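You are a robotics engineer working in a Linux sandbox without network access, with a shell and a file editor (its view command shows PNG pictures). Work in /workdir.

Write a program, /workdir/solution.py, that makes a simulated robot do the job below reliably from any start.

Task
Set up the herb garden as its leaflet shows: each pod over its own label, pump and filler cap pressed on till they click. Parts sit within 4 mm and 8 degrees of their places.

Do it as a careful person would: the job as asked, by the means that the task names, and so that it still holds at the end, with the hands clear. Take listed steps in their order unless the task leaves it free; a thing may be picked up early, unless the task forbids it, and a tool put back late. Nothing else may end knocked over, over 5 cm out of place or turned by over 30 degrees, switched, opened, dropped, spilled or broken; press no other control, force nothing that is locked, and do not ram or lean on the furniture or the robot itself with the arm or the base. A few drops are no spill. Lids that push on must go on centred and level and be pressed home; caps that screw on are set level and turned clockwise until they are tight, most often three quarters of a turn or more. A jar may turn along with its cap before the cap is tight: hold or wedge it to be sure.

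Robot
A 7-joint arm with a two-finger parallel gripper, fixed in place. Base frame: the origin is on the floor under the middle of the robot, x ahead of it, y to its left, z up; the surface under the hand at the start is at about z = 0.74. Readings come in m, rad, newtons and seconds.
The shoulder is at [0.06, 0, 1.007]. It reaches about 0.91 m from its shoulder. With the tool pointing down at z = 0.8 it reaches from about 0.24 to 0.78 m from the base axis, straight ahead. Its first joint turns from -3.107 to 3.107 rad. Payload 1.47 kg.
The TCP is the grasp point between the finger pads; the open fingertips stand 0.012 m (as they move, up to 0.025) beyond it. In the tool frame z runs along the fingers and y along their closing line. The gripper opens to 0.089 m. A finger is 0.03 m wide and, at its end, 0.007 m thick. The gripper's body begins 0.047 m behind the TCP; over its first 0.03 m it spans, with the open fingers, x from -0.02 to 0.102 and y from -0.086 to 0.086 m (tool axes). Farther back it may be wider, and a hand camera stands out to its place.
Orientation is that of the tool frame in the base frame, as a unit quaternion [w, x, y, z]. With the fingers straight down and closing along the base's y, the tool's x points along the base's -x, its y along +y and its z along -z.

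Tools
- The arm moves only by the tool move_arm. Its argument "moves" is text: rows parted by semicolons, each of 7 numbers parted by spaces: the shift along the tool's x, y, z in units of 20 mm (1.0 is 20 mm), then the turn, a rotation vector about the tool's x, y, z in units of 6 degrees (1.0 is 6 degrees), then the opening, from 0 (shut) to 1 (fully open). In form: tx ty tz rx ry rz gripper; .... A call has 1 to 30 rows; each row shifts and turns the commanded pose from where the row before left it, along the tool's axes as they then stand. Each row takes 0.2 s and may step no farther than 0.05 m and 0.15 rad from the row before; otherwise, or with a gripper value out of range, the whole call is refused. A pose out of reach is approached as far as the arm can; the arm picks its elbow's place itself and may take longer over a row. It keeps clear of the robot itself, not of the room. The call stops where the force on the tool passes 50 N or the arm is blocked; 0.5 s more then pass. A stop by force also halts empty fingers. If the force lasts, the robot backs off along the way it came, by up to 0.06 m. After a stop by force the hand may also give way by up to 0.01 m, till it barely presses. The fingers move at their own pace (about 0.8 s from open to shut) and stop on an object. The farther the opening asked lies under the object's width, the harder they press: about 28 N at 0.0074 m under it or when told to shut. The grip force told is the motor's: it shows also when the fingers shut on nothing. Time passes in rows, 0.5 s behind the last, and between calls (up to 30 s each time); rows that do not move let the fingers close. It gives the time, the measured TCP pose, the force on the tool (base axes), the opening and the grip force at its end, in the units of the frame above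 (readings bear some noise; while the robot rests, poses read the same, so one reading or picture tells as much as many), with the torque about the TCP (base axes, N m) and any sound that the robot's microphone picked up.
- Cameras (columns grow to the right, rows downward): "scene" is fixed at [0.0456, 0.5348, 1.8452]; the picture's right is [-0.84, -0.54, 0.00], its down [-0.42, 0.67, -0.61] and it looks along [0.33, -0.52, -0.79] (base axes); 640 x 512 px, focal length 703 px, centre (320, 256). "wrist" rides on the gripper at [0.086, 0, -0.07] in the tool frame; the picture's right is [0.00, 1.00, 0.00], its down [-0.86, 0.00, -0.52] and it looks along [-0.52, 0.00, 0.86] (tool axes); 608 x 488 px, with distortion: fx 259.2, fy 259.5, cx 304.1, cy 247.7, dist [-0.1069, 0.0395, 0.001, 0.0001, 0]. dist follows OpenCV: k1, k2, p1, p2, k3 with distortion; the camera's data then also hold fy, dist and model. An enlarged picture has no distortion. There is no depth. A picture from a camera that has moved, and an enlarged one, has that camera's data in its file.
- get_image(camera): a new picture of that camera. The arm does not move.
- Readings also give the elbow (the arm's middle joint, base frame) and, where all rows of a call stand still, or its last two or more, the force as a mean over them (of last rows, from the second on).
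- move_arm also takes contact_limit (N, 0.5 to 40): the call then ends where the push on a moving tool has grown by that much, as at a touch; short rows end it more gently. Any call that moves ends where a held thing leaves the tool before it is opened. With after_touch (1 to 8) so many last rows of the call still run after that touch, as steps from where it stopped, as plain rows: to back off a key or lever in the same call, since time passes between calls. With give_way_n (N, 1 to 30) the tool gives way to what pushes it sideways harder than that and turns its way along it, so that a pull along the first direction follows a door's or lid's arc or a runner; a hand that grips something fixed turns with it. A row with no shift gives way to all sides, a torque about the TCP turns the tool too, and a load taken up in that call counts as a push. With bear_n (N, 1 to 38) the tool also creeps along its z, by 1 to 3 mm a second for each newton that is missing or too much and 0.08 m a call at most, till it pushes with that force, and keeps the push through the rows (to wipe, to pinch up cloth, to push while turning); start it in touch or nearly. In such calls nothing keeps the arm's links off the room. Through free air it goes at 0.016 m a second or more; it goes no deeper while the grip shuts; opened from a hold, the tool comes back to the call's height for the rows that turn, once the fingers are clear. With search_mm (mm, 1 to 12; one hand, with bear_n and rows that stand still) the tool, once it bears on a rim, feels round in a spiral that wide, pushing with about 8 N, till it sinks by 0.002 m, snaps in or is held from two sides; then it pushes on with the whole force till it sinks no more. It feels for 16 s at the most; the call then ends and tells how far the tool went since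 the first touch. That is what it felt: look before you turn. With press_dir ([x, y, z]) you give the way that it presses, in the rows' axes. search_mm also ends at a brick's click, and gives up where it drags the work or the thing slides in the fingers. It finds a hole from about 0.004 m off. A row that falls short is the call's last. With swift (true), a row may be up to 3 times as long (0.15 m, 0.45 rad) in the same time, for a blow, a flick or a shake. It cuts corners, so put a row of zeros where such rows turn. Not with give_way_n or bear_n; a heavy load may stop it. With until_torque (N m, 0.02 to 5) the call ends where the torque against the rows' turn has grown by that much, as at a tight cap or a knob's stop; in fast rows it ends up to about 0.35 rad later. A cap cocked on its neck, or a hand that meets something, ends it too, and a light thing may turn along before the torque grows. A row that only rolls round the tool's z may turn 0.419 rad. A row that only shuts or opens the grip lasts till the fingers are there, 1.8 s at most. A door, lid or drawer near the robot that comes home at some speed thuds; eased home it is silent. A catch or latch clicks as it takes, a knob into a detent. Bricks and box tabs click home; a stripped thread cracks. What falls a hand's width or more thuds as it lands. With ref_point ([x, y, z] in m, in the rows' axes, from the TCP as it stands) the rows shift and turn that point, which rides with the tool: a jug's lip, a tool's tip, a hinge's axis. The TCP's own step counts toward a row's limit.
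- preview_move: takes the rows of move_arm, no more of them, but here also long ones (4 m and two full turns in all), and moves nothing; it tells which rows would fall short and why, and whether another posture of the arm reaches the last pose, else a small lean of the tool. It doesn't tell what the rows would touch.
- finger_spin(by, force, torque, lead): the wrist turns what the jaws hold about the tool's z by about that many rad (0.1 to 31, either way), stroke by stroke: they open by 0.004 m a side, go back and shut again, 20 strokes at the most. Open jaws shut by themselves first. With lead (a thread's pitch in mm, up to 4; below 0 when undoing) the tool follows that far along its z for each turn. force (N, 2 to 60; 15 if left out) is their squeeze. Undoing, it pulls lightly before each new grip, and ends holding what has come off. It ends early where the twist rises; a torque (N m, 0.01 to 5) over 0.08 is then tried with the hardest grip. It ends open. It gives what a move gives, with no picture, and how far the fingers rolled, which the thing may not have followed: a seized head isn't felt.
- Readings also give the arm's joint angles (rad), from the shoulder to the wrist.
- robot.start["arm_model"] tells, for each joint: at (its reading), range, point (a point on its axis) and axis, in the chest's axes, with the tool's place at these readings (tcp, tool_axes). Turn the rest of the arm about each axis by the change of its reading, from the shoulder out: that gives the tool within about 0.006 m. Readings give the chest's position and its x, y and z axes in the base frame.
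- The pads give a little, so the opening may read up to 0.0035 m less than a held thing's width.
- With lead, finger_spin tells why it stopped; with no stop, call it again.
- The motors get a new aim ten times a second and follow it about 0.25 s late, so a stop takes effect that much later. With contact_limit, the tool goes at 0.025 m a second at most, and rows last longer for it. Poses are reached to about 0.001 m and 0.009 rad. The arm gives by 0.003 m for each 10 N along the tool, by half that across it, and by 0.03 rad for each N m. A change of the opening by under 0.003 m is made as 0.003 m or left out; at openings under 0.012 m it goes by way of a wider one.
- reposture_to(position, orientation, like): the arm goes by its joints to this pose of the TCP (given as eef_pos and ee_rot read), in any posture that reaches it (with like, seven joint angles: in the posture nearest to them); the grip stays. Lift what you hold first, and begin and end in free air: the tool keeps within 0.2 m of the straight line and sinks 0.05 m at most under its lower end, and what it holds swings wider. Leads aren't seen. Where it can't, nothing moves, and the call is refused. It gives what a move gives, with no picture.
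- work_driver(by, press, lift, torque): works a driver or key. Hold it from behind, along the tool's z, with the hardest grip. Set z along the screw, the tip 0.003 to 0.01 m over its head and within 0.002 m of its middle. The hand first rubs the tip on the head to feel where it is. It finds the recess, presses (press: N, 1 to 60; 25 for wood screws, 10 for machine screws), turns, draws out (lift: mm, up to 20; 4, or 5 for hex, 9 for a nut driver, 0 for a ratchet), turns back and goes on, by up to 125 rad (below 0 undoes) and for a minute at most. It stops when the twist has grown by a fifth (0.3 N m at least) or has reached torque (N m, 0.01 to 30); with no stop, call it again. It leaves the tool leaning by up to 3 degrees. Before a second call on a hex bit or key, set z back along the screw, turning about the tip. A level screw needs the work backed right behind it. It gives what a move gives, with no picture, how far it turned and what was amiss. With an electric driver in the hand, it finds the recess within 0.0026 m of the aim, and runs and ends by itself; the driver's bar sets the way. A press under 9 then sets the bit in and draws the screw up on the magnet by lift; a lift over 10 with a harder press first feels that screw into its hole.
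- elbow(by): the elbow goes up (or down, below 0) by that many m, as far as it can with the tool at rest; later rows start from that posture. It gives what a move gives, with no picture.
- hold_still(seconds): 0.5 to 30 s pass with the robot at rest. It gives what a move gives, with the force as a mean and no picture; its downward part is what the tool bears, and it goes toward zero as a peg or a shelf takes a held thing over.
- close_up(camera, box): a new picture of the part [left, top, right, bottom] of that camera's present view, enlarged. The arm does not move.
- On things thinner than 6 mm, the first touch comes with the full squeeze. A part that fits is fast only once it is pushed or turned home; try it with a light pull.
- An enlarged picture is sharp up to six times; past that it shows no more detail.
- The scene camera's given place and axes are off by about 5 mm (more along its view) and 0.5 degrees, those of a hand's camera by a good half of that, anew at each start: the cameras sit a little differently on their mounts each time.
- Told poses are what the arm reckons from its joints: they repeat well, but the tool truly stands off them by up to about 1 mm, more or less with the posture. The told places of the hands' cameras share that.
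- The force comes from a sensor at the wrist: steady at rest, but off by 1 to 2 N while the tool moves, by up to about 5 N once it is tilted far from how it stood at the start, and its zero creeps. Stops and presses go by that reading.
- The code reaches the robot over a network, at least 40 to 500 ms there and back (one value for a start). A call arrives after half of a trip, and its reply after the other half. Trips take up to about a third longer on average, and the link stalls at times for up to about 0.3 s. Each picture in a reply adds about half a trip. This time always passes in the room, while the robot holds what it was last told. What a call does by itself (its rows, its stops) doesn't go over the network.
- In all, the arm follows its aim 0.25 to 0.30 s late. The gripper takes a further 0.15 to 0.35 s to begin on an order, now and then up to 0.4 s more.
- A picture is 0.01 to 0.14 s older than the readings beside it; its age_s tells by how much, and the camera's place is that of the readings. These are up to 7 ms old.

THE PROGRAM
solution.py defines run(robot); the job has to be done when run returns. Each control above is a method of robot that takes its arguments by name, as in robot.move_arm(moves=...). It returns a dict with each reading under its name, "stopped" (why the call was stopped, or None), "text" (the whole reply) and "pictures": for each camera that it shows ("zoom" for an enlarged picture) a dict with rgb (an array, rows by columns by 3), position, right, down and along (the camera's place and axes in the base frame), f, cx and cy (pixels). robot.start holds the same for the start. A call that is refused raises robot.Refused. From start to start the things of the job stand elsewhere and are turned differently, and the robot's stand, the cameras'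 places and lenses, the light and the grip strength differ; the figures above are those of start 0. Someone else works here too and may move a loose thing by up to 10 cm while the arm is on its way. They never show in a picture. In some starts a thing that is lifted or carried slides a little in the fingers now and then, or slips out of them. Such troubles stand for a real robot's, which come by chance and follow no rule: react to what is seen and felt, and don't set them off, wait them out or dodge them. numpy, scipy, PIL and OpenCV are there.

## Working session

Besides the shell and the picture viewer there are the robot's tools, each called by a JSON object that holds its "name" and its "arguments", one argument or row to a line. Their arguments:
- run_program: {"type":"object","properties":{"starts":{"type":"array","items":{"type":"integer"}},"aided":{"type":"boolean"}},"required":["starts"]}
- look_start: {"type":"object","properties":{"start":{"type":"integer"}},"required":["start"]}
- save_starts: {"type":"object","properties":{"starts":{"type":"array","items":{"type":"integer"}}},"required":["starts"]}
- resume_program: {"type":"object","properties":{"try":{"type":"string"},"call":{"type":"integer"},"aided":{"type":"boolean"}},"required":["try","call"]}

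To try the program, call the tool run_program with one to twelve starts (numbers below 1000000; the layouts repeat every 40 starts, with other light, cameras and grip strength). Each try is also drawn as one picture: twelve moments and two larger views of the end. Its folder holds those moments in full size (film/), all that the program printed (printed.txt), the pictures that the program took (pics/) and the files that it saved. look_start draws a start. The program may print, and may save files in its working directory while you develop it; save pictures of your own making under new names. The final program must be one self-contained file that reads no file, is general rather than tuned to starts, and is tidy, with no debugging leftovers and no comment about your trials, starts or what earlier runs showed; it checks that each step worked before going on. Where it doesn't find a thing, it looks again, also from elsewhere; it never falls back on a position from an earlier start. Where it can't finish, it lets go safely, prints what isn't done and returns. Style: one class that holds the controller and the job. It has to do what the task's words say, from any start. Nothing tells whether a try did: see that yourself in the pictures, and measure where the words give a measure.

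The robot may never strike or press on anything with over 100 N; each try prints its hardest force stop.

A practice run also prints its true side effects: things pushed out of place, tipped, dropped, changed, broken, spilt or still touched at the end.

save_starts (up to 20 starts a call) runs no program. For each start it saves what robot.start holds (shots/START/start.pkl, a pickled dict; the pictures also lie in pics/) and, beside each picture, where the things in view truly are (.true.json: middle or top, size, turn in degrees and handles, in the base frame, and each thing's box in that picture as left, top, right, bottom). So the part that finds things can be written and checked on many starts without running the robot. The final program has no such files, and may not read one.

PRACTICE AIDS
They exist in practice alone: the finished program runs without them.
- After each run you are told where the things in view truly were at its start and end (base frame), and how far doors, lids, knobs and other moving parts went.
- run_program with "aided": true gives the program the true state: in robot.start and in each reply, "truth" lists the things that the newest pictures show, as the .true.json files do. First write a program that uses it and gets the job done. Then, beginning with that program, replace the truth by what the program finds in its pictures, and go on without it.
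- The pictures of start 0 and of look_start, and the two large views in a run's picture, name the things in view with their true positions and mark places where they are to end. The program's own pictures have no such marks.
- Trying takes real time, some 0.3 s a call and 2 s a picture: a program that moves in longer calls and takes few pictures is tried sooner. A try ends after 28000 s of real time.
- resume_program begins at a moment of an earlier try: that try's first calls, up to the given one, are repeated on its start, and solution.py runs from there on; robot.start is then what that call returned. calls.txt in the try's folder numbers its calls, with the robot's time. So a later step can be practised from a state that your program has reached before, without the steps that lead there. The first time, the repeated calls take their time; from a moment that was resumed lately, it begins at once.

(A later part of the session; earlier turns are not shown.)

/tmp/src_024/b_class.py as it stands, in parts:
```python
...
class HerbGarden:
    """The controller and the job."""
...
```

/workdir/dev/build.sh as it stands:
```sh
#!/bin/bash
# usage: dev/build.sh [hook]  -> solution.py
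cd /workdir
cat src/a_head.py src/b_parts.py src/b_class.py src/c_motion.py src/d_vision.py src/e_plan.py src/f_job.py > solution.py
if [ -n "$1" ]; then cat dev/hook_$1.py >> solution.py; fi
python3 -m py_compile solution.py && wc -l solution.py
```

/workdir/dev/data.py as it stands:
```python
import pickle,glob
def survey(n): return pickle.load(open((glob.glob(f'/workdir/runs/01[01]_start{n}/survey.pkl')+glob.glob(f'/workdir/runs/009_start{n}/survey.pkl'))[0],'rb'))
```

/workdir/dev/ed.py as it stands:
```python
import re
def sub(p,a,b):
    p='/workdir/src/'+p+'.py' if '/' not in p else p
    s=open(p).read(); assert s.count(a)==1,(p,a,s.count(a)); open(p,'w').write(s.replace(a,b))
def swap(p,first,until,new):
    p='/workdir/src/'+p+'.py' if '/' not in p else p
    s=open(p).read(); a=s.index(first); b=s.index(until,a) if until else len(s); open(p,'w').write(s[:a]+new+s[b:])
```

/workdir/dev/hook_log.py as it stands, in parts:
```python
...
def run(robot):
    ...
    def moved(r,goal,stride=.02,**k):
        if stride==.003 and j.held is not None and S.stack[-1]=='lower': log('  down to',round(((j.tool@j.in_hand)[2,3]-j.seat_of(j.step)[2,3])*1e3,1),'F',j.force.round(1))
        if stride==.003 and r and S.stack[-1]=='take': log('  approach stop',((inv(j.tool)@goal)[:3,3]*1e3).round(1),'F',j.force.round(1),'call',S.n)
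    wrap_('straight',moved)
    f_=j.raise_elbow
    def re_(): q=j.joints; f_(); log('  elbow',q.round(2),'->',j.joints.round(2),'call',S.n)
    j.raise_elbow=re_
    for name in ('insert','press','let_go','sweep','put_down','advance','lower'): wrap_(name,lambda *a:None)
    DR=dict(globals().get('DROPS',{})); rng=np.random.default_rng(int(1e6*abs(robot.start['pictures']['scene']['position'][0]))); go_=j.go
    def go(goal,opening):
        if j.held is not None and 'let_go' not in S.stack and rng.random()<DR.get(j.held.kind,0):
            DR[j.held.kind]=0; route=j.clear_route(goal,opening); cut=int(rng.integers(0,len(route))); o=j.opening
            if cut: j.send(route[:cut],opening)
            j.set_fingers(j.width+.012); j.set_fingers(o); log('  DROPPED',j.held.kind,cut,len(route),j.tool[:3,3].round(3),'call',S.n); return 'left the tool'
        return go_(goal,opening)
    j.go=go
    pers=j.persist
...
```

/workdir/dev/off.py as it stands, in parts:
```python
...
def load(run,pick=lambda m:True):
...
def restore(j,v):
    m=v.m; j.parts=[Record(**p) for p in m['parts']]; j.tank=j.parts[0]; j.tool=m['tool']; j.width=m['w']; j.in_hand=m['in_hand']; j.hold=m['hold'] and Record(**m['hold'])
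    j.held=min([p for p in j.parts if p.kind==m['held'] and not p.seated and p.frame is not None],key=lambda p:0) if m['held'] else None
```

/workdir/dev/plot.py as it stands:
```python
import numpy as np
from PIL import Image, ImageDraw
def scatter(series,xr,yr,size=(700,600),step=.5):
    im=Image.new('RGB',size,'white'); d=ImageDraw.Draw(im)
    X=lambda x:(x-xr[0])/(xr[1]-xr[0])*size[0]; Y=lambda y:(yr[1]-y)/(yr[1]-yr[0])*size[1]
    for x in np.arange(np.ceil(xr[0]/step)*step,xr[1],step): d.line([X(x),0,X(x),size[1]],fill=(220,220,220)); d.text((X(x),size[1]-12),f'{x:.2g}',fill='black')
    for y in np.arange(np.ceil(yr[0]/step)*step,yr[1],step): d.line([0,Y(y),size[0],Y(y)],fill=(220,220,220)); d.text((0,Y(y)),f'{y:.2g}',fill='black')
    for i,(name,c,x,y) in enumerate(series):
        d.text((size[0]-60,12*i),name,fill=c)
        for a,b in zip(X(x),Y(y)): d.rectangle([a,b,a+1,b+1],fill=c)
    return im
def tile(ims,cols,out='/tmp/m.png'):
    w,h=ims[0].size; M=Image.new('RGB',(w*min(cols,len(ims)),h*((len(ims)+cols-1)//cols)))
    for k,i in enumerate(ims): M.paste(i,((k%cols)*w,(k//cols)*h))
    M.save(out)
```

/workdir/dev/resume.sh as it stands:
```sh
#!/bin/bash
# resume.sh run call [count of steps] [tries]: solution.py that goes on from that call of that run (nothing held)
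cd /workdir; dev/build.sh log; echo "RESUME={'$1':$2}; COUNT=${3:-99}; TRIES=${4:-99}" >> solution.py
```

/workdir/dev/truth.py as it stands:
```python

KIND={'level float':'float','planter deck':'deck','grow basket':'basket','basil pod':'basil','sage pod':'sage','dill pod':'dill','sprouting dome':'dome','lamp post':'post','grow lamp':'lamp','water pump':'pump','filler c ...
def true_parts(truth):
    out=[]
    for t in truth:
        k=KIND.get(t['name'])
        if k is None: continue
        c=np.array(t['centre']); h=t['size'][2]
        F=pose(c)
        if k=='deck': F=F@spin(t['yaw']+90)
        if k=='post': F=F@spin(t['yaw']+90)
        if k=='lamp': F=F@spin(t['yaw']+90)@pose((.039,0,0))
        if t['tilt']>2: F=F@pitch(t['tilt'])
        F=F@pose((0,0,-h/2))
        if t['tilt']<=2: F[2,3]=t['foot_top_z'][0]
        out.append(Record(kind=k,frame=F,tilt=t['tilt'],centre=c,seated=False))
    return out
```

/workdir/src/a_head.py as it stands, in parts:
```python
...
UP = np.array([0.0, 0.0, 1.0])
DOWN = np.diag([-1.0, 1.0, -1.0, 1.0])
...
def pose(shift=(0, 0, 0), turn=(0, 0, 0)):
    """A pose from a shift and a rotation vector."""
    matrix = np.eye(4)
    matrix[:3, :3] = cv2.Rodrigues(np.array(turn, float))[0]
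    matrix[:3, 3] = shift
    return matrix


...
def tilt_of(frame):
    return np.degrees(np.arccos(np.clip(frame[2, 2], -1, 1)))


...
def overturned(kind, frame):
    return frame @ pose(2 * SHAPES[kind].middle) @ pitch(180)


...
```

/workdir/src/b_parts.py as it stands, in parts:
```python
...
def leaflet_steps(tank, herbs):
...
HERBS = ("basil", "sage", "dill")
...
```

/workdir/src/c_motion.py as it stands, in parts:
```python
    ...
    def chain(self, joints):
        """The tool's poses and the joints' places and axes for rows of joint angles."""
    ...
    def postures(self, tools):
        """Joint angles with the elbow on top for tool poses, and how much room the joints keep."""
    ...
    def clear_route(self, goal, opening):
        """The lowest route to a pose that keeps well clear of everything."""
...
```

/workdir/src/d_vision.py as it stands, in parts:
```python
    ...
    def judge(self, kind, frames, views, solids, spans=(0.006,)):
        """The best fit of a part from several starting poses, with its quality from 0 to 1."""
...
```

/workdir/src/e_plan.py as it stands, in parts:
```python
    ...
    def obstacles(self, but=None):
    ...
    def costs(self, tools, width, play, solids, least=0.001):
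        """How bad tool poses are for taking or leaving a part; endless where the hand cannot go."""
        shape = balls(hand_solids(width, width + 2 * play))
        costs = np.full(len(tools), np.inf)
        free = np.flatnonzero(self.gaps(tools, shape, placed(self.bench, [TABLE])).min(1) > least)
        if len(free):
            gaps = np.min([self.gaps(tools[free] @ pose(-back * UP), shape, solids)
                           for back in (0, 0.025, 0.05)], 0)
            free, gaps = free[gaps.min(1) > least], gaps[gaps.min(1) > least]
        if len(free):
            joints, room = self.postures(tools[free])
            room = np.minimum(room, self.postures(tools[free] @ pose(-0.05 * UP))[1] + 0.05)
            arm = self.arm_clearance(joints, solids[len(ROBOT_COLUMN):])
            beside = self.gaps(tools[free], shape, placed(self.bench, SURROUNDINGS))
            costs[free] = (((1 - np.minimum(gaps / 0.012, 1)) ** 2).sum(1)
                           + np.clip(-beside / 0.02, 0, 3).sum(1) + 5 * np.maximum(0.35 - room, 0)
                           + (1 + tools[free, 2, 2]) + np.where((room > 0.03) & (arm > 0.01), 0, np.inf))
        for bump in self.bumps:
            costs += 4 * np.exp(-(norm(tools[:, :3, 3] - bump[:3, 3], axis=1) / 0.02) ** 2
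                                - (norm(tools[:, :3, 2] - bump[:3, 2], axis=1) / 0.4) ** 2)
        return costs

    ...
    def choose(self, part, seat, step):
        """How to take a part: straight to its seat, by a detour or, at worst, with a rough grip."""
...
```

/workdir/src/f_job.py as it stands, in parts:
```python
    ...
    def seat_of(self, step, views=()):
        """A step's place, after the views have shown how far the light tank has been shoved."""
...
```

```bash
cd /workdir; sed -i "s/abs(robot.start\['pictures'\]\['scene'\]/abs(R.start['pictures']['scene']/" dev/hook_log.py; dev/resume.sh 025_start47 520 1 12; tail -1 solution.py
```

```text
1443 solution.py
RESUME={'025_start47':520}; COUNT=1; TRIES=12
```

{"name": "resume_program", "arguments": {
  "try": "025_start47",
  "call": 520,
  "aided": true
}}

```text
start 47: the program ran to its end; ended at 2117 s after 166 calls; force stops 1, the hardest at 50 N; side effects: none; picture: runs/027_start47/film.png
truly, at the start (base frame, m): level float middle [0.332, -0.369, 0.787], turned 26.0 degrees; planter deck middle [0.333, -0.07, 0.761], turned -90.0 degrees; grow basket middle [0.274, 0.251, 0.773], turned -5.0 degrees; basil pod middle [0.679, 0.299, 0.754], turned 97.0 degrees; sprouting dome middle [0.321, 0.123, 0.764], turned -27.0 degrees; grow basket middle [0.387, 0.27, 0.773], turned -176.0 degrees; sage pod middle [0.69, 0.218, 0.754], turned -116.0 degrees; sprouting dome middle [0.455, 0.129, 0.764], turned -50.0 degrees; grow basket middle [0.488, 0.25, 0.773], turned -90.0 degrees; dill pod middle [0.627, 0.183, 0.775], turned -179.0 degrees; sprouting dome middle [0.566, 0.202, 0.764], turned 102.0 degrees; lamp post middle [0.408, -0.27, 0.843], turned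 -90.0 degrees; grow lamp middle [0.489, -0.376, 0.762], turned -171.0 degrees; water pump middle [0.637, -0.166, 0.766], turned -66.0 degrees; filler cap middle [0.271, -0.372, 0.756], turned -92.0 degrees; planter tank middle [0.525, -0.07, 0.778], turned -90.0 degrees
truly, at the end (base frame, m): level float middle [0.534, -0.186, 0.795], turned 28.0 degrees; planter deck middle [0.509, -0.07, 0.813], turned -90.0 degrees; grow basket middle [0.509, -0.115, 0.793], turned -51.0 degrees; basil pod middle [0.511, 0.023, 0.799], turned 45.0 degrees; sprouting dome middle [0.509, -0.044, 0.825], turned 168.0 degrees; grow basket middle [0.509, -0.044, 0.793], turned 138.0 degrees; sage pod middle [0.509, -0.046, 0.799], turned 99.0 degrees; sprouting dome middle [0.51, 0.024, 0.825], turned -155.0 degrees; grow basket middle [0.51, 0.024, 0.793], turned 30.0 degrees; dill pod middle [0.509, -0.116, 0.799], turned -106.0 degrees; sprouting dome middle [0.51, -0.116, 0.825], turned -62.0 degrees; lamp post middle [0.408, -0.27, 0.843], turned -90.0 degrees; grow lamp middle [0.489, -0.376, 0.762], turned -171.0 degrees; filler cap middle [0.489, -0.182, 0.814], turned 75.0 degrees; planter tank middle [0.526, -0.07, 0.778], turned -90.0 degrees; garden kit board middle [0.448, -0.07, 0.756], turned -90.0 degrees
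Looking again: the arm did not get there (stopped in row 22: the force on the tool passed its limit at 50 N (the readings are from after the stop); the commanded pose is now the measured one).
Looking again: the arm did not get there (out of reach).
The herb garden is set up.
```

```bash
cd /workdir; cat runs/027_start47/log.txt | awk '/find /{ if (split($3,a,"q")>1 && a[2]>=0.55) next } {print}' | cut -c1-220
```

```text
== cap call 520 sim 1565s real 0s cpu 0s
labels [] 0s
== cap call 520 sim 1565s real 0s cpu 0s
  inspect cap ['q0.72 s0.94'] e[-0.1  0.3 -0.7] t179.5/180 call 524
  plan inf False
  detour 10.5 (2.84, 75, 90)
      stop: stopped in row 22: the force on the tool passed its limit at 50 N (the [-0.2, 0.2, 0.5] call 526 ['take']
  !!SETBACK the arm did not get there (stopped in row 22: the force on the tool passed its limit at 50 N (the readings are from after the stop); the commanded pose is now the measured one) call 526
  elbow [ 0.94 -1.35 -0.9   2.25 -1.35  1.76  1.73] -> [-0.71 -0.38 -0.01  1.83 -0.13  1.28  0.89] call 531
  elbow [-0.23 -0.71  0.66  2.33  0.12  1.27  1.9 ] -> [ 0.66 -0.4   0.02  1.74 -0.33  1.77  2.21] call 539
  elbow [-0.2   0.56 -0.66  1.12  0.44  1.81 -2.33] -> [-0.65  0.4   0.01  0.72  0.17  2.24 -2.11] call 552
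  leaflet [ 0.182  0.03  -0.008] -1.5 views 10
  elbow [-0.13  0.05  0.61  2.43 -0.04  0.68 -1.07] -> [ 0.44 -0.09  0.03  1.39  0.    1.84 -1.1 ] call 559
  inspect cap ['q0.75 s0.95'] e[-0.   0.2 -0.9] t178.1/180 call 562
  plan inf False
  detour 11.9 (3.59, 43, 178)
  took s 0.9 w 0.032 18.6 call 567
  inspect cap ['q0.72 s0.95'] e[-0.2  0.2 -0.3] t178.7/180 call 575
  plan inf False
  detour 9.1 (2.84, 75, 90)
      REACH call 577 ['take'] q [ 0.51 -0.52  0.78  3.03 -1.85  0.6  -3.05] [0.289 0.241 0.863] row 3 (row 3: the arm would meet the robot's body; short by 0.001 m and 0.052 rad)
      REACH call 578 ['take'] q [-0.61 -0.43  1.72  2.65 -2.14  0.65 -3.06] [0.379 0.32  0.863] row 16 (row 16: the arm would meet the robot's body; short by 0.014 m and 0.017 rad)
      REACH call 579 ['take'] q [-0.1  -0.54  1.38  2.86 -1.99  0.6  -3.05] [0.324 0.274 0.863] row 3 (row 3: the arm would meet the robot's body; short by 0.032 m and 0.0 rad)
  !!SETBACK the arm did not get there (out of reach) call 579
      REACH call 580 ['straight'] q [-0.1  -0.54  1.38  2.86 -1.99  0.6  -3.06] [0.324 0.274 0.863] row 1 (row 1: the arm would meet the robot's body; short by 0.015 m and 0.0 rad)
      REACH call 581 ['sweep'] q [-0.1  -0.54  1.38  2.86 -1.99  0.6  -3.06] [0.324 0.274 0.863] row 1 (row 1: the arm would meet the robot's body; short by 0.036 m and 0.0 rad)
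      REACH call 582 ['sweep'] q [-0.1  -0.54  1.38  2.86 -1.99  0.6  -3.06] [0.324 0.274 0.863] row 1 (row 1: the arm would meet the robot's body; short by 0.036 m and 0.0 rad)
      REACH call 583 ['sweep'] q [-0.1  -0.54  1.38  2.86 -1.99  0.6  -3.06] [0.324 0.274 0.863] row 1 (row 1: the arm would meet the robot's body; short by 0.036 m and 0.0 rad)
      REACH call 584 ['sweep'] q [-0.1  -0.54  1.38  2.86 -1.99  0.6  -3.06] [0.324 0.274 0.863] row 1 (row 1: the arm would meet the robot's body; short by 0.036 m and 0.0 rad)
      REACH call 585 ['sweep'] q [-0.1  -0.54  1.38  2.86 -1.99  0.6  -3.06] [0.324 0.274 0.863] row 1 (row 1: the arm would meet the robot's body; short by 0.036 m and 0.0 rad)
      REACH call 586 ['sweep'] q [-0.1  -0.54  1.38  2.86 -1.99  0.6  -3.06] [0.324 0.274 0.863] row 1 (row 1: the arm would meet the robot's body; short by 0.036 m and 0.0 rad)
      REACH call 587 ['sweep'] q [-0.1  -0.54  1.38  2.86 -1.99  0.6  -3.06] [0.324 0.274 0.863] row 1 (row 1: the arm would meet the robot's body; short by 0.036 m and 0.0 rad)
      REACH call 588 ['sweep'] q [-0.1  -0.54  1.38  2.86 -1.99  0.6  -3.06] [0.324 0.274 0.863] row 1 (row 1: the arm would meet the robot's body; short by 0.036 m and 0.0 rad)
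      REACH call 589 ['sweep'] q [-0.1  -0.54  1.38  2.86 -1.99  0.6  -3.06] [0.324 0.274 0.863] row 1 (row 1: the arm would meet the robot's body; short by 0.036 m and 0.0 rad)
      REACH call 590 ['sweep'] q [-0.1  -0.54  1.38  2.86 -1.99  0.6  -3.06] [0.324 0.274 0.863] row 1 (row 1: the arm would meet the robot's body; short by 0.036 m and 0.0 rad)
      REACH call 591 ['sweep'] q [-0.1  -0.54  1.38  2.86 -1.99  0.6  -3.06] [0.324 0.274 0.863] row 1 (row 1: the arm would meet the robot's body; short by 0.036 m and 0.0 rad)
      REACH call 592 ['sweep'] q [-0.1  -0.54  1.38  2.86 -1.99  0.6  -3.06] [0.324 0.274 0.863] row 1 (row 1: the arm would meet the robot's body; short by 0.036 m and 0.0 rad)
  elbow [-0.1  -0.54  1.38  2.86 -1.99  0.6  -3.06] -> [ 1.2  -0.13  0.03  2.92 -2.04  1.05  2.99] call 593
  elbow [ 0.75 -1.05 -1.1   2.12 -1.24  1.38  1.5 ] -> [-0.86 -0.19 -0.01  1.68 -0.08  1.23  0.74] call 598
  elbow [-0.87 -0.76  0.62  2.53 -0.06  0.95  1.3 ] -> [-0.06 -0.51  0.01  1.93 -0.52  1.55  1.51] call 602
  elbow [ 0.21  0.09  0.86  1.72 -0.35  1.43  2.73] -> [ 1.02  0.24  0.03  1.02 -0.31  1.92  2.56] call 610
  leaflet [ 0.184  0.03  -0.008] -1.5 views 10
  inspect cap ['q0.76 s0.95'] e[-0.2  0.3 -0.4] t178.9/180 call 626
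  plan inf False
  detour 9.5 (2.84, 74, 90)
  elbow [ 0.32 -0.27  0.62  2.75 -0.34  0.6  -1.41] -> [ 1.02 -0.41  0.02  1.75 -0.35  1.78 -1.66] call 628
  took s 0.93 w 0.032 18.5 call 635
  inspect cap ['q0.80 s0.94'] e[-0.3 -0.3 -0.1] t90.2/90 call 643
  plan 4.8 (2.09, 15)
  took s 0.91 w 0.0307 16.7 call 648
  grip s 0.42 e[-1.3  0.2  1. ] t0.8/0 vs plan [0.3 0.2 1.1] [-0.   0.7 -0. ]
  owner s 0.62 e[ 0.1 -0.3 -0.2] t0.0/0 yaw-0.1
  down to 6.5 F [-0.4 -0.6 -0.5]
  down to 6.3 F [-0.2 -0.4  0.4]
  grip s 0.42 e[-1.2 -0.   1.7] t2.5/1 vs plan [ 0.3 -0.1  1. ] [-0.   3.6 -0.1]
  owner s 0.58 e[-0.2 -0.4 -0.2] t0.0/0 yaw-0.3
  down to 6.6 F [-0.1 -0.6  0.3]
  down to 6.0 F [-0.3 -0.3 -0.3]
  grip s 0.41 e[-0.4 -0.4  1.4] t0.7/1 vs plan [ 0.4 -0.1  0.9] [-0.   4.3 -0. ]
  owner s 0.55 e[-0.2 -0.5 -0.2] t0.0/0 yaw-0.3
  down to 6.1 F [-0.4 -0.6 -0.5]
  down to 0.4 F [-0.5 -0.4  0.6]
  inspect cap ['q0.79 s0.86'] e[-0.1  0.3 -0. ] t0.3/0 call 678
  owner s 0.64 e[-0.1  0.9 -0.2] t0.0/0 yaw0.0
      press [ 0.489  -0.1817  0.8458] F [-5.4  0.7 12. ] T [ 0.16  0.03 -0.01] w 0.0 21.3
      HEARD snap call 683
end call 686 769s
```

View /workdir/runs/027_start47/film.png

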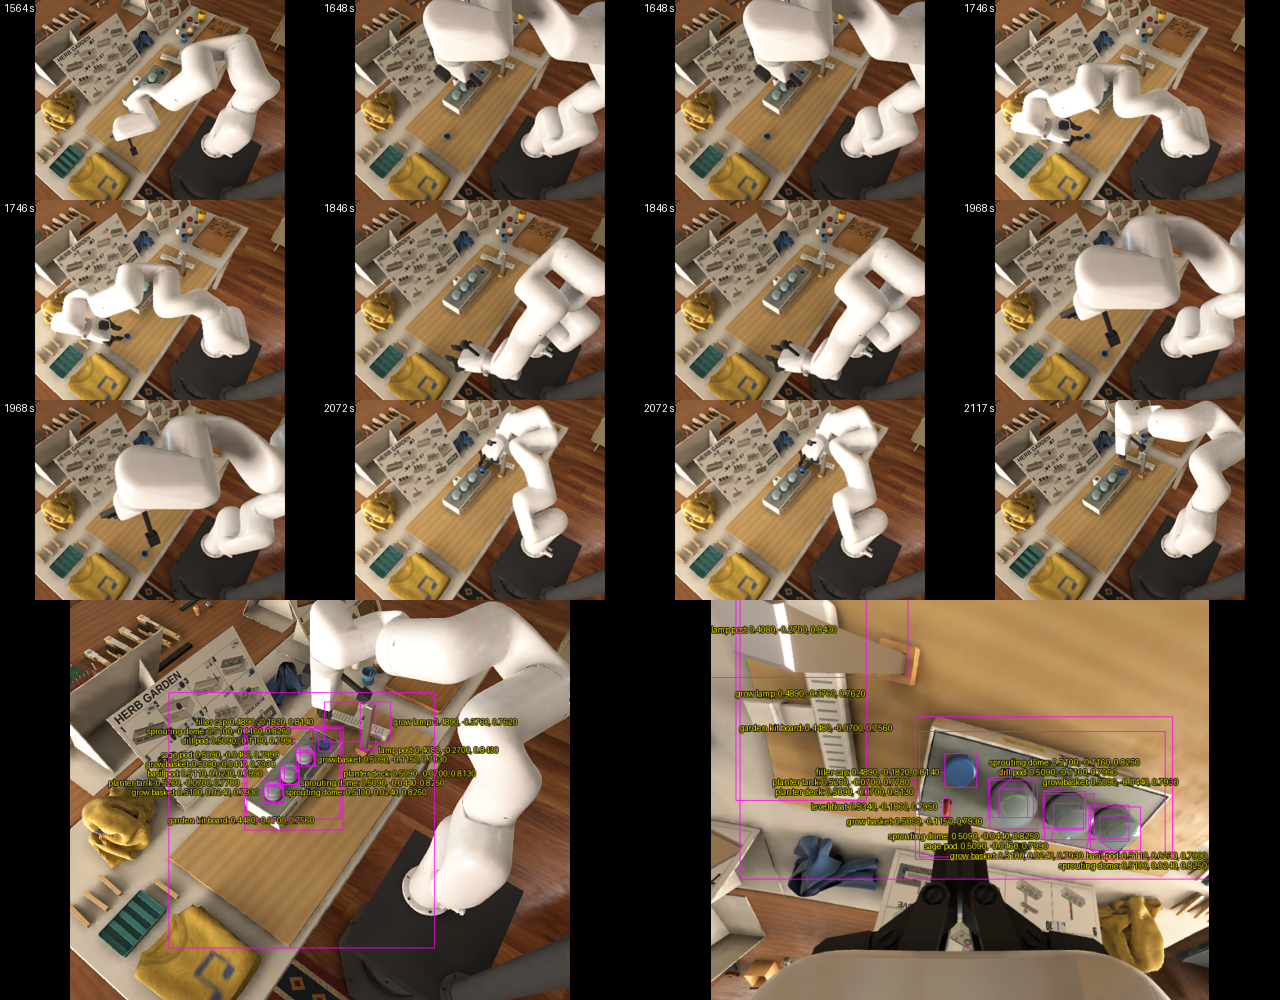

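```bash
cd /workdir; grep -nE "^ *(52[3-9]|53[01]|57[5-9]) " runs/027_start47/calls.txt | cut -c1-330; cat dev/off.py; ls runs/027_start47 runs/027_start47/film
```

```text
523:523 1572.4 s move_arm
524:524 1572.8 s close_up
525:525 1610.0 s move_arm
526:526 1615.2 s move_arm
527:527 1616.6 s move_arm
528:528 1622.9 s move_arm
529:529 1623.2 s close_up
530:530 1626.5 s move_arm
531:531 1629.6 s reposture_to
575:575 1774.8 s close_up
576:576 1812.0 s move_arm
577:577 1813.5 s move_arm
578:578 1818.6 s move_arm
579:579 1821.0 s move_arm
import sys,time; sys.path.insert(0,'/workdir/dev')
from data import *
from plot import *
exec(''.join(open('/workdir/src/'+f+'.py').read() for f in 'a_head b_parts b_class c_motion d_vision e_plan f_job'.split())); exec(open('/workdir/dev/truth.py').read())
np.set_printoptions(suppress=True,linewidth=170)
def views_of(j,shots):
    V=[]
    for s in shots:
        j.tool=s['tool']; j.width=s['w']; v=j.view_of(s); v.name=s['name']; v.raw=s['rgb']; V.append(v)
    return V
def setup(n,finger=False):
    d=survey(n); j=HerbGarden(Record(start=d['start'])); V=views_of(j,[s for s in d['shots'][1:] if finger or 'f' not in s['name']]); j.balance_colours(V); return d,j,V
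def overlay(j,v,items,solids=(),crop=None,size=(456,366),span=.0008):
    P=[]
    for kind,frame in items:
        m=j.measure(v,kind,frame,list(solids),span)
        P+=[(p,abs(o)<1.5*(.0003+.6*px),sd) for p,o,px,sd in zip(j.pixels(v,m[:,:3]),m[:,6],m[:,7],m[:,8])]
    im=Image.fromarray(v.raw); b=(0,0,*im.size)
    if crop and P:
        q=np.array([p[0] for p in P]); c=(q.min(0)+q.max(0))/2; h=max(np.ptp(q,axis=0)*[size[1]/size[0],1])/2*crop+3; w=h*size[0]/size[1]; b=(c[0]-w,c[1]-h,c[0]+w,c[1]+h)
    im=im.transform(size,Image.EXTENT,b,Image.BICUBIC); dr=ImageDraw.Draw(im); k=size[0]/(b[2]-b[0])
    for p,ok,sd in P:
        u,w=(p+.5-b[:2])*k; dr.rectangle([u-1,w-1,u,w],fill=((0,255,0) if sd else (0,255,255)) if ok else (255,0,255))
    return im
def label(im,t): ImageDraw.Draw(im).text((2,2),t,fill=(255,0,255)); return im
def calibrated(n):
    d,j,V=setup(n); T=d['tank']
    F,q=j.calibrate(T,[V[i] for i in (1,4,0,2,3,5)]); j.bench=F
    j.tank.frame=F
    return d,j,V,q
import json,pickle,glob
def load(run,pick=lambda m:True):
    run=sorted(glob.glob(f'/workdir/runs/{run}*'),key=len)[0]; D=pickle.load(open(run+'/meta.pkl','rb')); j=HerbGarden(Record(start=D['start'])); V=[]
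    files=sorted(glob.glob(run+'/pics/*_zoom.png'),key=lambda f:int(f.split('/')[-1].split('_')[0])); assert len(files)==len(D['meta']),(len(files),len(D['meta']))
    last=D['meta'][-1]; j.correction,j.balance,j.bench=last['correction'],last['balance'],last['bench']
    for f,m in zip(files,D['meta']):
        if not pick(m): continue
        p=json.load(open(f[:-3]+'json')); p['rgb']=np.array(Image.open(f).convert('RGB')); j.tool=m['tool']; j.width=m['w']
        v=j.view_of(p); v.m=m; v.raw=p['rgb']; v.name=f"{m['call']} {m['tag'].split('/')[-1]}"; V.append(v)
    return j,V
def restore(j,v):
    m=v.m; j.parts=[Record(**p) for p in m['parts']]; j.tank=j.parts[0]; j.tool=m['tool']; j.width=m['w']; j.in_hand=m['in_hand']; j.hold=m['hold'] and Record(**m['hold'])
    j.held=min([p for p in j.parts if p.kind==m['held'] and not p.seated and p.frame is not None],key=lambda p:0) if m['held'] else None
runs/027_start47:
calls.txt
film
film.png
log.txt
meta.pkl
pics
printed.txt
solution.py

runs/027_start47/film:
00_1564s.png
01_1648s.png
02_1648s.png
03_1746s.png
04_1746s.png
05_1846s.png
06_1846s.png
07_1968s.png
08_1968s.png
09_2072s.png
10_2072s.png
11_2117s.png
```

```bash
cd /workdir; cat dev/insp.py; cat > /tmp/t48.py <<'E'
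exec(open('/workdir/dev/off.py').read())
j,V=load('027_start47',lambda m:m['call'] in (524,529))
v=V[0]; restore(j,v); j.leaflet=v.m['leaflet']; j.joints=v.m['joints']; j.opening=j.width
print(j.joints.round(2), V[1].m['joints'].round(2))
part=[p for p in j.parts if p.kind=='cap'][0]
steps=leaflet_steps(Record(part=j.tank),HERBS); steps[2].part=[p for p in j.parts if p.kind=='deck'][0]
st=[s for s in steps if s.kind=='cap'][0]
part.frame=j.judge('cap',[part.frame,overturned('cap',part.frame)],[v],j.obstacles(part),(.0025,.006)).frame
w=j.choose(part,j.seat_of(st),st); print(w.cost,w.tool.round(3))
R=np.array(j.clear_route(w.tool@pose(-.05*UP),w.hold.width+.01)); Q,room=j.postures(R)
for i in range(0,len(R),3): print(i+1,R[i,:3,3].round(3),R[i,:3,2].round(2),Q[i].round(2),room[i].round(2),j.chain(Q[i:i+1])[1][0,[3,5]].round(2).tolist())
E
python3 /tmp/t48.py
```

```text
# insp.py kinds runs... : offline replay of the close inspections (measure only)
exec(open('/workdir/dev/off.py').read())
import re
KIND={'level float':'float','planter deck':'deck','grow basket':'basket','basil pod':'basil','sage pod':'sage','dill pod':'dill','sprouting dome':'dome','lamp post':'post','grow lamp':'lamp','water pump':'pump','filler cap':'cap','planter tank':'tank'}
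HH={'pump':.036,'float':.078,'deck':.026,'basket':.05,'dome':.031,'cap':.016,'post':.19,'lamp':.028,'tank':.06}
def centre_of(kind,frame): return carry(frame,[{'lamp':-.039,'tank':.0175}.get(kind,0),0,HH.get(kind,.055)/2])
def cases(run,kinds=None):
    L=[(m[1],int(m[2])) for m in re.finditer(r'inspect (\w+) .* call (\d+)',open(f'/workdir/runs/{run}/log.txt').read()) if not kinds or m[1] in kinds]
    D=pickle.load(open(f'/workdir/runs/{run}/meta.pkl','rb'))['meta']; calls=[m['call'] for m in D]
    want=set(sum([[c,calls[calls.index(c)-1]] for _,c in L],[]))
    j,V=load(run,lambda m:m['call'] in want); by={v.m['call']:v for v in V}
    for kind,c in L:
        vs=[by[calls[calls.index(c)-1]],by[c]]; restore(j,vs[1])
        part=min([p for p in j.parts if p.kind==kind and not p.seated and p.frame is not None],key=lambda p:norm(j.pixels(vs[1],carry(p.frame,SHAPES[kind].middle))-(304,244)))
        T=[t for v in vs for t in v.m['truth'] if KIND.get(t['name'])==kind]
        if not T: continue
        t=min(T,key=lambda t:norm(centre_of(kind,part.frame)-t['centre']))
        yield j,part,vs,t,c
def err(kind,frame,t): return f"e{((centre_of(kind,frame)-t['centre'])*1e3).round(1)} t{tilt_of(frame):.1f}/{t['tilt']}"Traceback (most recent call last):
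  File "/tmp/t48.py", line 2, in <module>
    j,V=load('027_start47',lambda m:m['call'] in (524,529))
        ~~~~^^^^^^^^^^^^^^^^^^^^^^^^^^^^^^^^^^^^^^^^^^^^^^^
  File "<string>", line 34, in load
AssertionError: (39, 38)
```

```bash
cd /workdir; ls runs/027_start47/pics | head -4; sed -i "s/; assert len(files)==len(D\['meta'\]).*/[-len(D['meta']):]/" dev/off.py; python3 /tmp/t48.py
```

```text
580_zoom.json
580_zoom.png
582_zoom.json
582_zoom.png
[-0.1   0.63  0.33  1.75  0.27  1.33 -2.53] [ 0.94 -1.35 -0.9   2.25 -1.35  1.76  1.73]
13.541701291973158 [[-0.619  0.499 -0.607  0.433]
 [ 0.355  0.867  0.35   0.207]
 [ 0.7    0.001 -0.714  0.78 ]
 [ 0.     0.     0.     1.   ]]
1 [0.486 0.177 0.815] [-0.56  0.32 -0.77] [ 0.18  0.58  0.    1.74  0.44  1.41 -2.64] 0.41 [[0.26, 0.04, 1.22], [0.56, 0.09, 1.05]]
4 [0.464 0.189 0.815] [-0.61  0.35 -0.71] [ 0.19  0.58  0.    1.77  0.48  1.45 -2.65] 0.4 [[0.26, 0.04, 1.22], [0.55, 0.1, 1.04]]
```

```bash
cd /workdir
sed -i 's/in (524,529))/in (522,524,529))/; s/^v=V\[0\]/v=V[1]/; s/V\[1\].m\[/V[2].m[/; s/,\[v\],j.obs/,V[:2],j.obs/' /tmp/t48.py; timeout 500 python3 /tmp/t48.py
```

```text
[-0.1   0.63  0.33  1.75  0.27  1.33 -2.53] [ 0.94 -1.35 -0.9   2.25 -1.35  1.76  1.73]
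10.468926944772116 [[-0.002 -1.     0.002  0.429]
 [-0.267 -0.002 -0.964  0.224]
 [ 0.964 -0.003 -0.267  0.775]
 [ 0.     0.     0.     1.   ]]
1 [0.486 0.177 0.832] [-0.56  0.32 -0.77] [ 0.18  0.55  0.    1.73  0.43  1.44 -2.63] 0.43 [[0.26, 0.04, 1.23], [0.56, 0.09, 1.06]]
4 [0.483 0.181 0.832] [-0.54  0.26 -0.8 ] [ 0.22  0.53  0.    1.75  0.38  1.41 -2.38] 0.67 [[0.25, 0.04, 1.23], [0.55, 0.11, 1.07]]
7 [0.479 0.188 0.832] [-0.51  0.16 -0.85] [ 0.27  0.5   0.    1.77  0.3   1.36 -2.01] 1.04 [[0.24, 0.05, 1.24], [0.54, 0.13, 1.08]]
10 [0.475 0.194 0.832] [-0.47  0.06 -0.88] [ 0.33  0.48  0.    1.79  0.22  1.34 -1.64] 1.19 [[0.23, 0.06, 1.24], [0.53, 0.16, 1.08]]
13 [0.472 0.2   0.832] [-0.44 -0.05 -0.9 ] [ 0.39  0.47  0.    1.79  0.13  1.33 -1.26] 1.18 [[0.23, 0.07, 1.24], [0.52, 0.19, 1.09]]
16 [0.468 0.207 0.832] [-0.4  -0.16 -0.9 ] [ 0.45  0.47  0.    1.78  0.04  1.33 -0.88] 1.18 [[0.22, 0.08, 1.24], [0.5, 0.22, 1.09]]
19 [0.464 0.213 0.832] [-0.36 -0.26 -0.9 ] [ 0.51  0.48  0.    1.77 -0.05  1.35 -0.5 ] 1.19 [[0.22, 0.09, 1.24], [0.49, 0.24, 1.09]]
22 [0.46  0.219 0.832] [-0.32 -0.37 -0.87] [ 0.57  0.51  0.    1.74 -0.14  1.39 -0.13] 1.16 [[0.22, 0.1, 1.24], [0.48, 0.27, 1.08]]
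25 [0.457 0.226 0.832] [-0.28 -0.47 -0.84] [ 0.63  0.54  0.    1.71 -0.22  1.44  0.24] 1.13 [[0.22, 0.11, 1.23], [0.47, 0.3, 1.08]]
28 [0.453 0.232 0.832] [-0.24 -0.56 -0.79] [ 0.68  0.58  0.    1.66 -0.29  1.5   0.6 ] 1.08 [[0.22, 0.13, 1.22], [0.46, 0.33, 1.07]]
31 [0.449 0.239 0.832] [-0.19 -0.65 -0.74] [ 0.74  0.63  0.    1.61 -0.36  1.57  0.95] 1.03 [[0.22, 0.15, 1.21], [0.45, 0.36, 1.06]]
34 [0.445 0.245 0.832] [-0.15 -0.73 -0.67] [ 0.79  0.69  0.    1.55 -0.42  1.65  1.29] 0.97 [[0.22, 0.16, 1.2], [0.44, 0.39, 1.05]]
37 [0.441 0.251 0.832] [-0.11 -0.8  -0.59] [ 0.84  0.75  0.    1.49 -0.47  1.73  1.61] 0.91 [[0.22, 0.18, 1.18], [0.43, 0.41, 1.03]]
40 [0.438 0.258 0.832] [-0.08 -0.86 -0.5 ] [ 0.89  0.83  0.    1.41 -0.53  1.82  1.93] 0.83 [[0.22, 0.19, 1.17], [0.42, 0.44, 1.01]]
43 [0.434 0.264 0.832] [-0.04 -0.91 -0.4 ] [ 0.93  0.91  0.    1.34 -0.58  1.92  2.24] 0.76 [[0.22, 0.21, 1.15], [0.41, 0.46, 0.99]]
46 [0.43  0.27  0.832] [-0.01 -0.95 -0.3 ] [ 0.97  0.99  0.    1.25 -0.63  2.01  2.53] 0.52 [[0.22, 0.23, 1.12], [0.39, 0.49, 0.97]]
49 [0.429 0.273 0.817] [ 0.   -0.96 -0.27] [ 0.98  1.05  0.    1.21 -0.65  2.03  2.64] 0.41 [[0.22, 0.23, 1.11], [0.39, 0.49, 0.95]]
```

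```bash
cd /workdir; cat > /tmp/t49.py <<'E'
exec(open('/workdir/dev/off.py').read())
rows=[]
for r in sorted(glob.glob('runs/02[4567]_*')):
    try: D=pickle.load(open(r+'/meta.pkl','rb'))
    except Exception: continue
    j=HerbGarden(Record(start=D['start']))
    T=np.array([m['tool'] for m in D['meta']]); Q,room=j.postures(T)
    for m,q,ro in zip(D['meta'],Q,room): rows.append((q[3],m['joints'][3],r[5:],m['call'],m['tag'].split('/')[-1],q.round(2),round(ro,2),m['tool'][:3,3].round(2),round(tilt_of(m['tool']@DOWN))))
print(D['start']['arm_model']['range'])
rows.sort(key=lambda r:-r[0])
for r in rows[:60:3]: print(f'{r[0]:.2f} {r[1]:.2f}',*r[2:])
print(len(rows),np.percentile([r[0] for r in rows],[50,90,99]))
E
python3 /tmp/t49.py; grep -h "REACH" runs/02[45]_*/log.txt | grep -c body;  grep "REACH" runs/02[45]_*/log.txt | grep body | cut -c1-200 | head -20
```

```text
[[-3.05433, 3.05433], [-2.02458, 2.05949], [-3.05433, 3.05433], [-0.05236, 3.15905], [-3.05433, 3.05433], [-1.65806, 3.10669], [-3.05433, 3.05433]]
2.99 2.98 025_start47 119 take [-0.33 -0.58  0.    2.99 -0.    0.73 -1.9 ] 0.17 [ 0.29 -0.08  0.83] 0
2.98 2.98 025_start52 206 take [-0.83 -0.56  0.    2.98  0.01  0.73  0.73] 0.18 [ 0.23 -0.18  0.83] 0
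2.96 2.93 025_start52 163 take [-0.78 -0.53  0.    2.96 -0.    0.72  0.79] 0.2 [ 0.24 -0.18  0.83] 0
2.93 2.92 025_start45 119 take [-0.51 -0.49  0.    2.93  0.    0.7   1.06] 0.23 [ 0.29 -0.13  0.83] 0
2.90 2.91 025_start41 239 take [-0.61 -0.54  0.    2.9   0.32  0.56 -1.52] 0.21 [ 0.33 -0.17  0.87] 17
2.89 2.88 025_start45 464 take [ 0.26 -0.41  0.    2.89 -0.    0.66 -0.26] 0.27 [0.33 0.07 0.83] 0
2.87 2.85 025_start41 461 take [ 0.16 -0.39  0.    2.87 -0.02  0.67 -1.13] 0.29 [0.34 0.04 0.83] 1
2.84 2.82 025_start41 322 take [ 0.97 -0.51  0.    2.84 -0.17  1.03  2.63] 0.24 [0.21 0.17 0.85] 15
2.82 2.81 024_start17 160 take [ 0.39 -0.48  0.    2.82 -0.    0.81 -2.5 ] 0.27 [0.33 0.11 0.86] 0
2.81 2.81 024_start0 257 inspect [ 0.24 -0.42  0.    2.81 -0.44  0.89 -1.03] 0.33 [0.34 0.01 0.85] 20
2.80 2.80 024_start16 305 inspect [ 0.46 -0.41  0.    2.8   0.01  0.76  2.54] 0.34 [0.33 0.13 0.85] 0
2.79 2.81 025_start55 333 inspect [-0.15 -0.34  0.    2.79  0.5   0.81 -2.09] 0.37 [0.35 0.02 0.84] 20
2.78 2.78 025_start41 484 take [ 0.06 -0.3   0.    2.78  0.03  1.19  0.04] 0.38 [0.24 0.02 0.83] 30
2.78 2.77 024_start50 155 inspect [ 0.17 -0.44  0.    2.78  0.    0.8  -1.4 ] 0.31 [0.35 0.05 0.87] 0
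2.77 2.77 024_start18 94 inspect [-0.45 -0.7   0.    2.77  0.21  0.77  2.57] 0.05 [ 0.37 -0.12  0.96] 20
2.76 2.74 024_start19 157 inspect [ 0.16 -0.32  0.    2.76  0.54  0.54  1.81] 0.39 [0.41 0.09 0.87] 20
2.75 2.77 025_start52 525 inspect [ 0.61 -0.32  0.    2.75 -0.36  0.94  2.42] 0.41 [0.31 0.11 0.84] 20
2.75 2.76 024_start6 399 take [-0.07 -0.28  0.    2.75  0.22  0.87 -2.58] 0.41 [0.33 0.01 0.83] 15
2.74 2.75 025_start41 320 inspect [ 1.02 -0.43  0.    2.74 -0.2   1.13 -0.44] 0.32 [0.21 0.18 0.87] 20
2.74 2.74 025_start53 44 inspect [-0.81 -0.3   0.    2.74  0.01  0.7   0.76] 0.42 [ 0.28 -0.23  0.84] 0
4001 [1.94028986 2.45670704 2.77259673]
19
runs/024_start7/log.txt:      REACH call 338 ['sweep'] q [-0.74 -0.73  0.26  2.52  0.    0.97  1.09] [ 0.369 -0.178  1.05 ] row 3 (row 3: the arm would meet the robot's body; short by 0.033 m and 0.0 
runs/024_start7/log.txt:      REACH call 339 ['sweep'] q [-0.74 -0.73  0.27  2.52  0.    0.98  1.09] [ 0.369 -0.177  1.051] row 3 (row 3: the arm would meet the robot's body; short by 0.033 m and 0.0 
runs/024_start7/log.txt:      REACH call 340 ['sweep'] q [-0.74 -0.73  0.27  2.52  0.    0.98  1.09] [ 0.369 -0.176  1.05 ] row 3 (row 3: the arm would meet the robot's body; short by 0.033 m and 0.01
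runs/024_start7/log.txt:      REACH call 341 ['sweep'] q [-0.74 -0.74  0.27  2.52  0.    0.99  1.09] [ 0.369 -0.174  1.053] row 3 (row 3: the arm would meet the robot's body; short by 0.037 m and 0.01
runs/024_start7/log.txt:      REACH call 342 ['sweep'] q [-0.74 -0.73  0.27  2.52  0.    0.99  1.1 ] [ 0.37  -0.173  1.052] row 3 (row 3: the arm would meet the robot's body; short by 0.037 m and 0.01
runs/024_start7/log.txt:      REACH call 343 ['sweep'] q [-0.74 -0.74  0.27  2.52  0.    0.99  1.1 ] [ 0.37  -0.173  1.052] row 3 (row 3: the arm would meet the robot's body; short by 0.038 m and 0.01
runs/024_start7/log.txt:      REACH call 344 ['sweep'] q [-0.74 -0.74  0.27  2.51  0.    1.    1.1 ] [ 0.37  -0.173  1.056] row 3 (row 3: the arm would meet the robot's body; short by 0.04 m and 0.017
runs/024_start7/log.txt:      REACH call 345 ['sweep'] q [-0.74 -0.74  0.27  2.51  0.    1.    1.1 ] [ 0.37  -0.173  1.056] row 3 (row 3: the arm would meet the robot's body; short by 0.04 m and 0.017
runs/024_start7/log.txt:      REACH call 346 ['sweep'] q [-0.74 -0.74  0.27  2.51  0.    1.    1.1 ] [ 0.37  -0.173  1.056] row 3 (row 3: the arm would meet the robot's body; short by 0.04 m and 0.017
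runs/024_start7/log.txt:      REACH call 487 ['sweep'] q [-0.75 -0.72  0.26  2.52  0.    0.98  1.09] [ 0.369 -0.179  1.051] row 3 (row 3: the arm would meet the robot's body; short by 0.033 m and 0.0 
runs/024_start7/log.txt:      REACH call 488 ['sweep'] q [-0.75 -0.73  0.27  2.52  0.    0.98  1.09] [ 0.369 -0.177  1.051] row 3 (row 3: the arm would meet the robot's body; short by 0.033 m and 0.0 
runs/024_start7/log.txt:      REACH call 489 ['sweep'] q [-0.74 -0.73  0.27  2.52  0.    0.98  1.09] [ 0.369 -0.176  1.051] row 3 (row 3: the arm would meet the robot's body; short by 0.033 m and 0.0 
runs/024_start7/log.txt:      REACH call 490 ['sweep'] q [-0.74 -0.73  0.27  2.52  0.    0.98  1.09] [ 0.369 -0.176  1.053] row 3 (row 3: the arm would meet the robot's body; short by 0.038 m and 0.01
runs/024_start7/log.txt:      REACH call 491 ['sweep'] q [-0.74 -0.74  0.27  2.52  0.01  0.99  1.09] [ 0.369 -0.174  1.053] row 3 (row 3: the arm would meet the robot's body; short by 0.037 m and 0.01
runs/024_start7/log.txt:      REACH call 492 ['sweep'] q [-0.74 -0.73  0.27  2.52  0.01  0.99  1.09] [ 0.369 -0.175  1.053] row 3 (row 3: the arm would meet the robot's body; short by 0.038 m and 0.01
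runs/024_start7/log.txt:      REACH call 493 ['sweep'] q [-0.74 -0.74  0.27  2.51  0.01  0.99  1.09] [ 0.369 -0.174  1.055] row 3 (row 3: the arm would meet the robot's body; short by 0.04 m and 0.017
runs/024_start7/log.txt:      REACH call 494 ['sweep'] q [-0.74 -0.74  0.27  2.51  0.01  1.    1.09] [ 0.369 -0.173  1.055] row 3 (row 3: the arm would meet the robot's body; short by 0.038 m and 0.01
runs/024_start7/log.txt:      REACH call 495 ['sweep'] q [-0.74 -0.74  0.27  2.51  0.01  1.    1.09] [ 0.369 -0.173  1.055] row 3 (row 3: the arm would meet the robot's body; short by 0.04 m and 0.017
runs/025_start52/log.txt:      REACH call 439 ['sweep'] q [-0.95 -0.83  0.66  2.53 -0.17  0.99  1.26] [ 0.373 -0.163  1.056] row 1 (row 1: the arm would meet the robot's body; short by 0.012 m and 0.0
```

```bash
cd /workdir; python3 - <<'E'
exec(open('dev/ed.py').read())
sub('e_plan','np.clip(-beside / 0.02, 0, 3).sum(1)','(np.minimum(beside / 0.022, 0) ** 2).sum(1)')
E
dev/resume.sh 025_start51 141 1 10
```

```text
1443 solution.py
```

{"name": "resume_program", "arguments": {
  "try": "025_start51",
  "call": 141,
  "aided": true
}}

```text
start 51: the program ran to its end; ended at 657 s after 67 calls; force stops 0; side effects: none; picture: runs/028_start51/film.png
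truly, at the start (base frame, m): level float middle [0.48, -0.539, 0.787], turned 64.0 degrees; planter deck middle [0.448, -0.279, 0.761], turned 100.0 degrees; grow basket middle [0.392, 0.039, 0.773], turned 98.0 degrees; basil pod middle [0.772, -0.144, 0.754], turned -90.0 degrees; sprouting dome middle [0.406, -0.061, 0.764], turned 93.0 degrees; grow basket middle [0.503, 0.05, 0.773], turned -90.0 degrees; sage pod middle [0.678, -0.064, 0.775], turned -90.0 degrees; sprouting dome middle [0.523, -0.064, 0.764], turned -143.0 degrees; grow basket middle [0.61, 0.024, 0.773], turned 51.0 degrees; dill pod middle [0.724, 0.076, 0.775], turned 77.0 degrees; sprouting dome middle [0.751, -0.023, 0.761], turned 167.0 degrees; lamp post middle [0.508, -0.47, 0.843], turned -90.0 degrees; grow lamp middle [0.662, -0.547, 0.762], turned -42.0 degrees; water pump middle [0.359, -0.468, 0.766], turned -179.0 degrees; filler cap middle [0.368, -0.571, 0.756], turned -22.0 degrees; folded yellow t-shirt middle [0.504, 0.24, 0.771], turned -89.0 degrees
truly, at the end (base frame, m): level float middle [0.48, -0.539, 0.787], turned 64.0 degrees; planter deck middle [0.448, -0.279, 0.761], turned 100.0 degrees; grow basket middle [0.392, 0.039, 0.773], turned 98.0 degrees; basil pod middle [0.772, -0.144, 0.754], turned -90.0 degrees; sprouting dome middle [0.406, -0.061, 0.764], turned 93.0 degrees; grow basket middle [0.503, 0.05, 0.773], turned -90.0 degrees; sage pod middle [0.678, -0.064, 0.775], turned -90.0 degrees; sprouting dome middle [0.523, -0.064, 0.764], turned -143.0 degrees; grow basket middle [0.61, 0.024, 0.773], turned 51.0 degrees; dill pod middle [0.724, 0.076, 0.775], turned 77.0 degrees; sprouting dome middle [0.751, -0.023, 0.761], turned 167.0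 degrees; lamp post middle [0.508, -0.47, 0.843], turned -90.0 degrees; grow lamp middle [0.662, -0.547, 0.762], turned -42.0 degrees; water pump middle [0.59, -0.365, 0.774], turned -36.0 degrees; filler cap middle [0.368, -0.571, 0.756], turned -22.0 degrees; planter tank middle [0.626, -0.27, 0.778], turned -90.0 degrees
The herb garden is set up.
```

```bash
cd /workdir; awk '/find /{ if (split($3,a,"q")>1 && a[2]>=0.55) next } {print}' runs/028_start51/log.txt | cut -c1-180; dev/resume.sh 025_start53 189 1 10
```

```text
== pump call 141 sim 452s real 0s cpu 1s
labels [] 0s
== pump call 141 sim 452s real 0s cpu 1s
  inspect pump ['q0.80 s0.95'] e[0.1 0.3 0.1] t90.4/90 call 145
  plan inf False
  detour 6.0 (2.47, 0, 90)
  took s 0.94 w 0.0296 18.3 call 150
  inspect pump ['q0.71 s0.94'] e[ 0.2 -0.5  0.1] t90.1/90 call 159
  plan inf False
  detour 4.3 (0.97, 61, 0)
  took s 0.93 w 0.03 18.1 call 164
  inspect pump ['q0.73 s0.91'] e[-0.3 -0.5  0.3] t0.2/0 call 173
  plan 0.0 (0.0, 0)
  took s 0.88 w 0.0296 17.7 call 178
  grip s 0.54 e[ 0.5 -0.1 -0.4] t0.1/0 vs plan [-0.1  0.1  1.4] [ 0.1 -0.3 -0. ]
  owner s 0.87 e[ 0.3 -0.1 -0.1] t0.0/0 yaw0.1
  down to 1.2 F [-0.4  0.2  1. ]
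  inspect pump ['q0.66 s0.89'] e[-0.3 -0.2  0.5] t0.2/0 call 192
  owner s 0.85 e[ 0.7 -0.2 -0.1] t0.0/0 yaw-0.1
      press [ 0.5893 -0.365   0.8088] F [-5.   3.9 30.2] T [0.26 0.15 0.  ] w 0.0176 2.2
      HEARD snap call 205
end call 208 291s
1443 solution.py
```

{"name": "resume_program", "arguments": {
  "try": "025_start53",
  "call": 189,
  "aided": true
}}

```text
start 53: the program ran to its end; ended at 641 s after 37 calls; force stops 0; side effects: none; picture: runs/029_start53/film.png
truly, at the start (base frame, m): level float middle [0.217, -0.493, 0.749], turned 0.0 degrees; planter deck middle [0.283, -0.07, 0.761], turned -90.0 degrees; grow basket middle [0.229, 0.204, 0.773], turned 96.0 degrees; basil pod middle [0.369, -0.047, 0.775], turned -17.0 degrees; sprouting dome middle [0.229, 0.126, 0.764], turned 135.0 degrees; grow basket middle [0.353, 0.25, 0.773], turned -90.0 degrees; sage pod middle [0.614, 0.147, 0.758], turned -42.0 degrees; sprouting dome middle [0.377, 0.18, 0.764], turned 158.0 degrees; grow basket middle [0.472, 0.208, 0.773], turned 97.0 degrees; dill pod middle [0.428, 0.11, 0.775], turned 169.0 degrees; sprouting dome middle [0.596, 0.247, 0.762], turned -31.0 degrees; lamp post middle [0.358, -0.27, 0.843], turned -90.0 degrees; grow lamp middle [0.502, -0.355, 0.762], turned 99.0 degrees; water pump middle [0.285, -0.252, 0.766], turned -135.0 degrees; filler cap middle [0.27, -0.402, 0.756], turned -124.0 degrees; planter tank middle [0.475, -0.07, 0.778], turned -90.0 degrees
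truly, at the end (base frame, m): level float middle [0.483, -0.186, 0.795], turned -151.0 degrees; planter deck middle [0.283, -0.07, 0.761], turned -90.0 degrees; grow basket middle [0.229, 0.204, 0.773], turned 96.0 degrees; basil pod middle [0.369, -0.047, 0.775], turned -17.0 degrees; sprouting dome middle [0.229, 0.126, 0.764], turned 135.0 degrees; grow basket middle [0.353, 0.25, 0.773], turned -90.0 degrees; sage pod middle [0.614, 0.147, 0.758], turned -44.0 degrees; sprouting dome middle [0.377, 0.18, 0.764], turned 158.0 degrees; grow basket middle [0.472, 0.208, 0.773], turned 97.0 degrees; dill pod middle [0.428, 0.11, 0.775], turned 169.0 degrees; sprouting dome middle [0.597, 0.247, 0.762], turned -31.0 degrees; lamp post middle [0.358, -0.27, 0.843], turned -90.0 degrees; grow lamp middle [0.502, -0.355, 0.762], turned 99.0 degrees; water pump middle [0.44, -0.165, 0.774], turned -90.0 degrees; filler cap middle [0.27, -0.402, 0.756], turned -124.0 degrees; planter tank middle [0.476, -0.07, 0.778], turned -90.0 degrees
The herb garden is set up.
```

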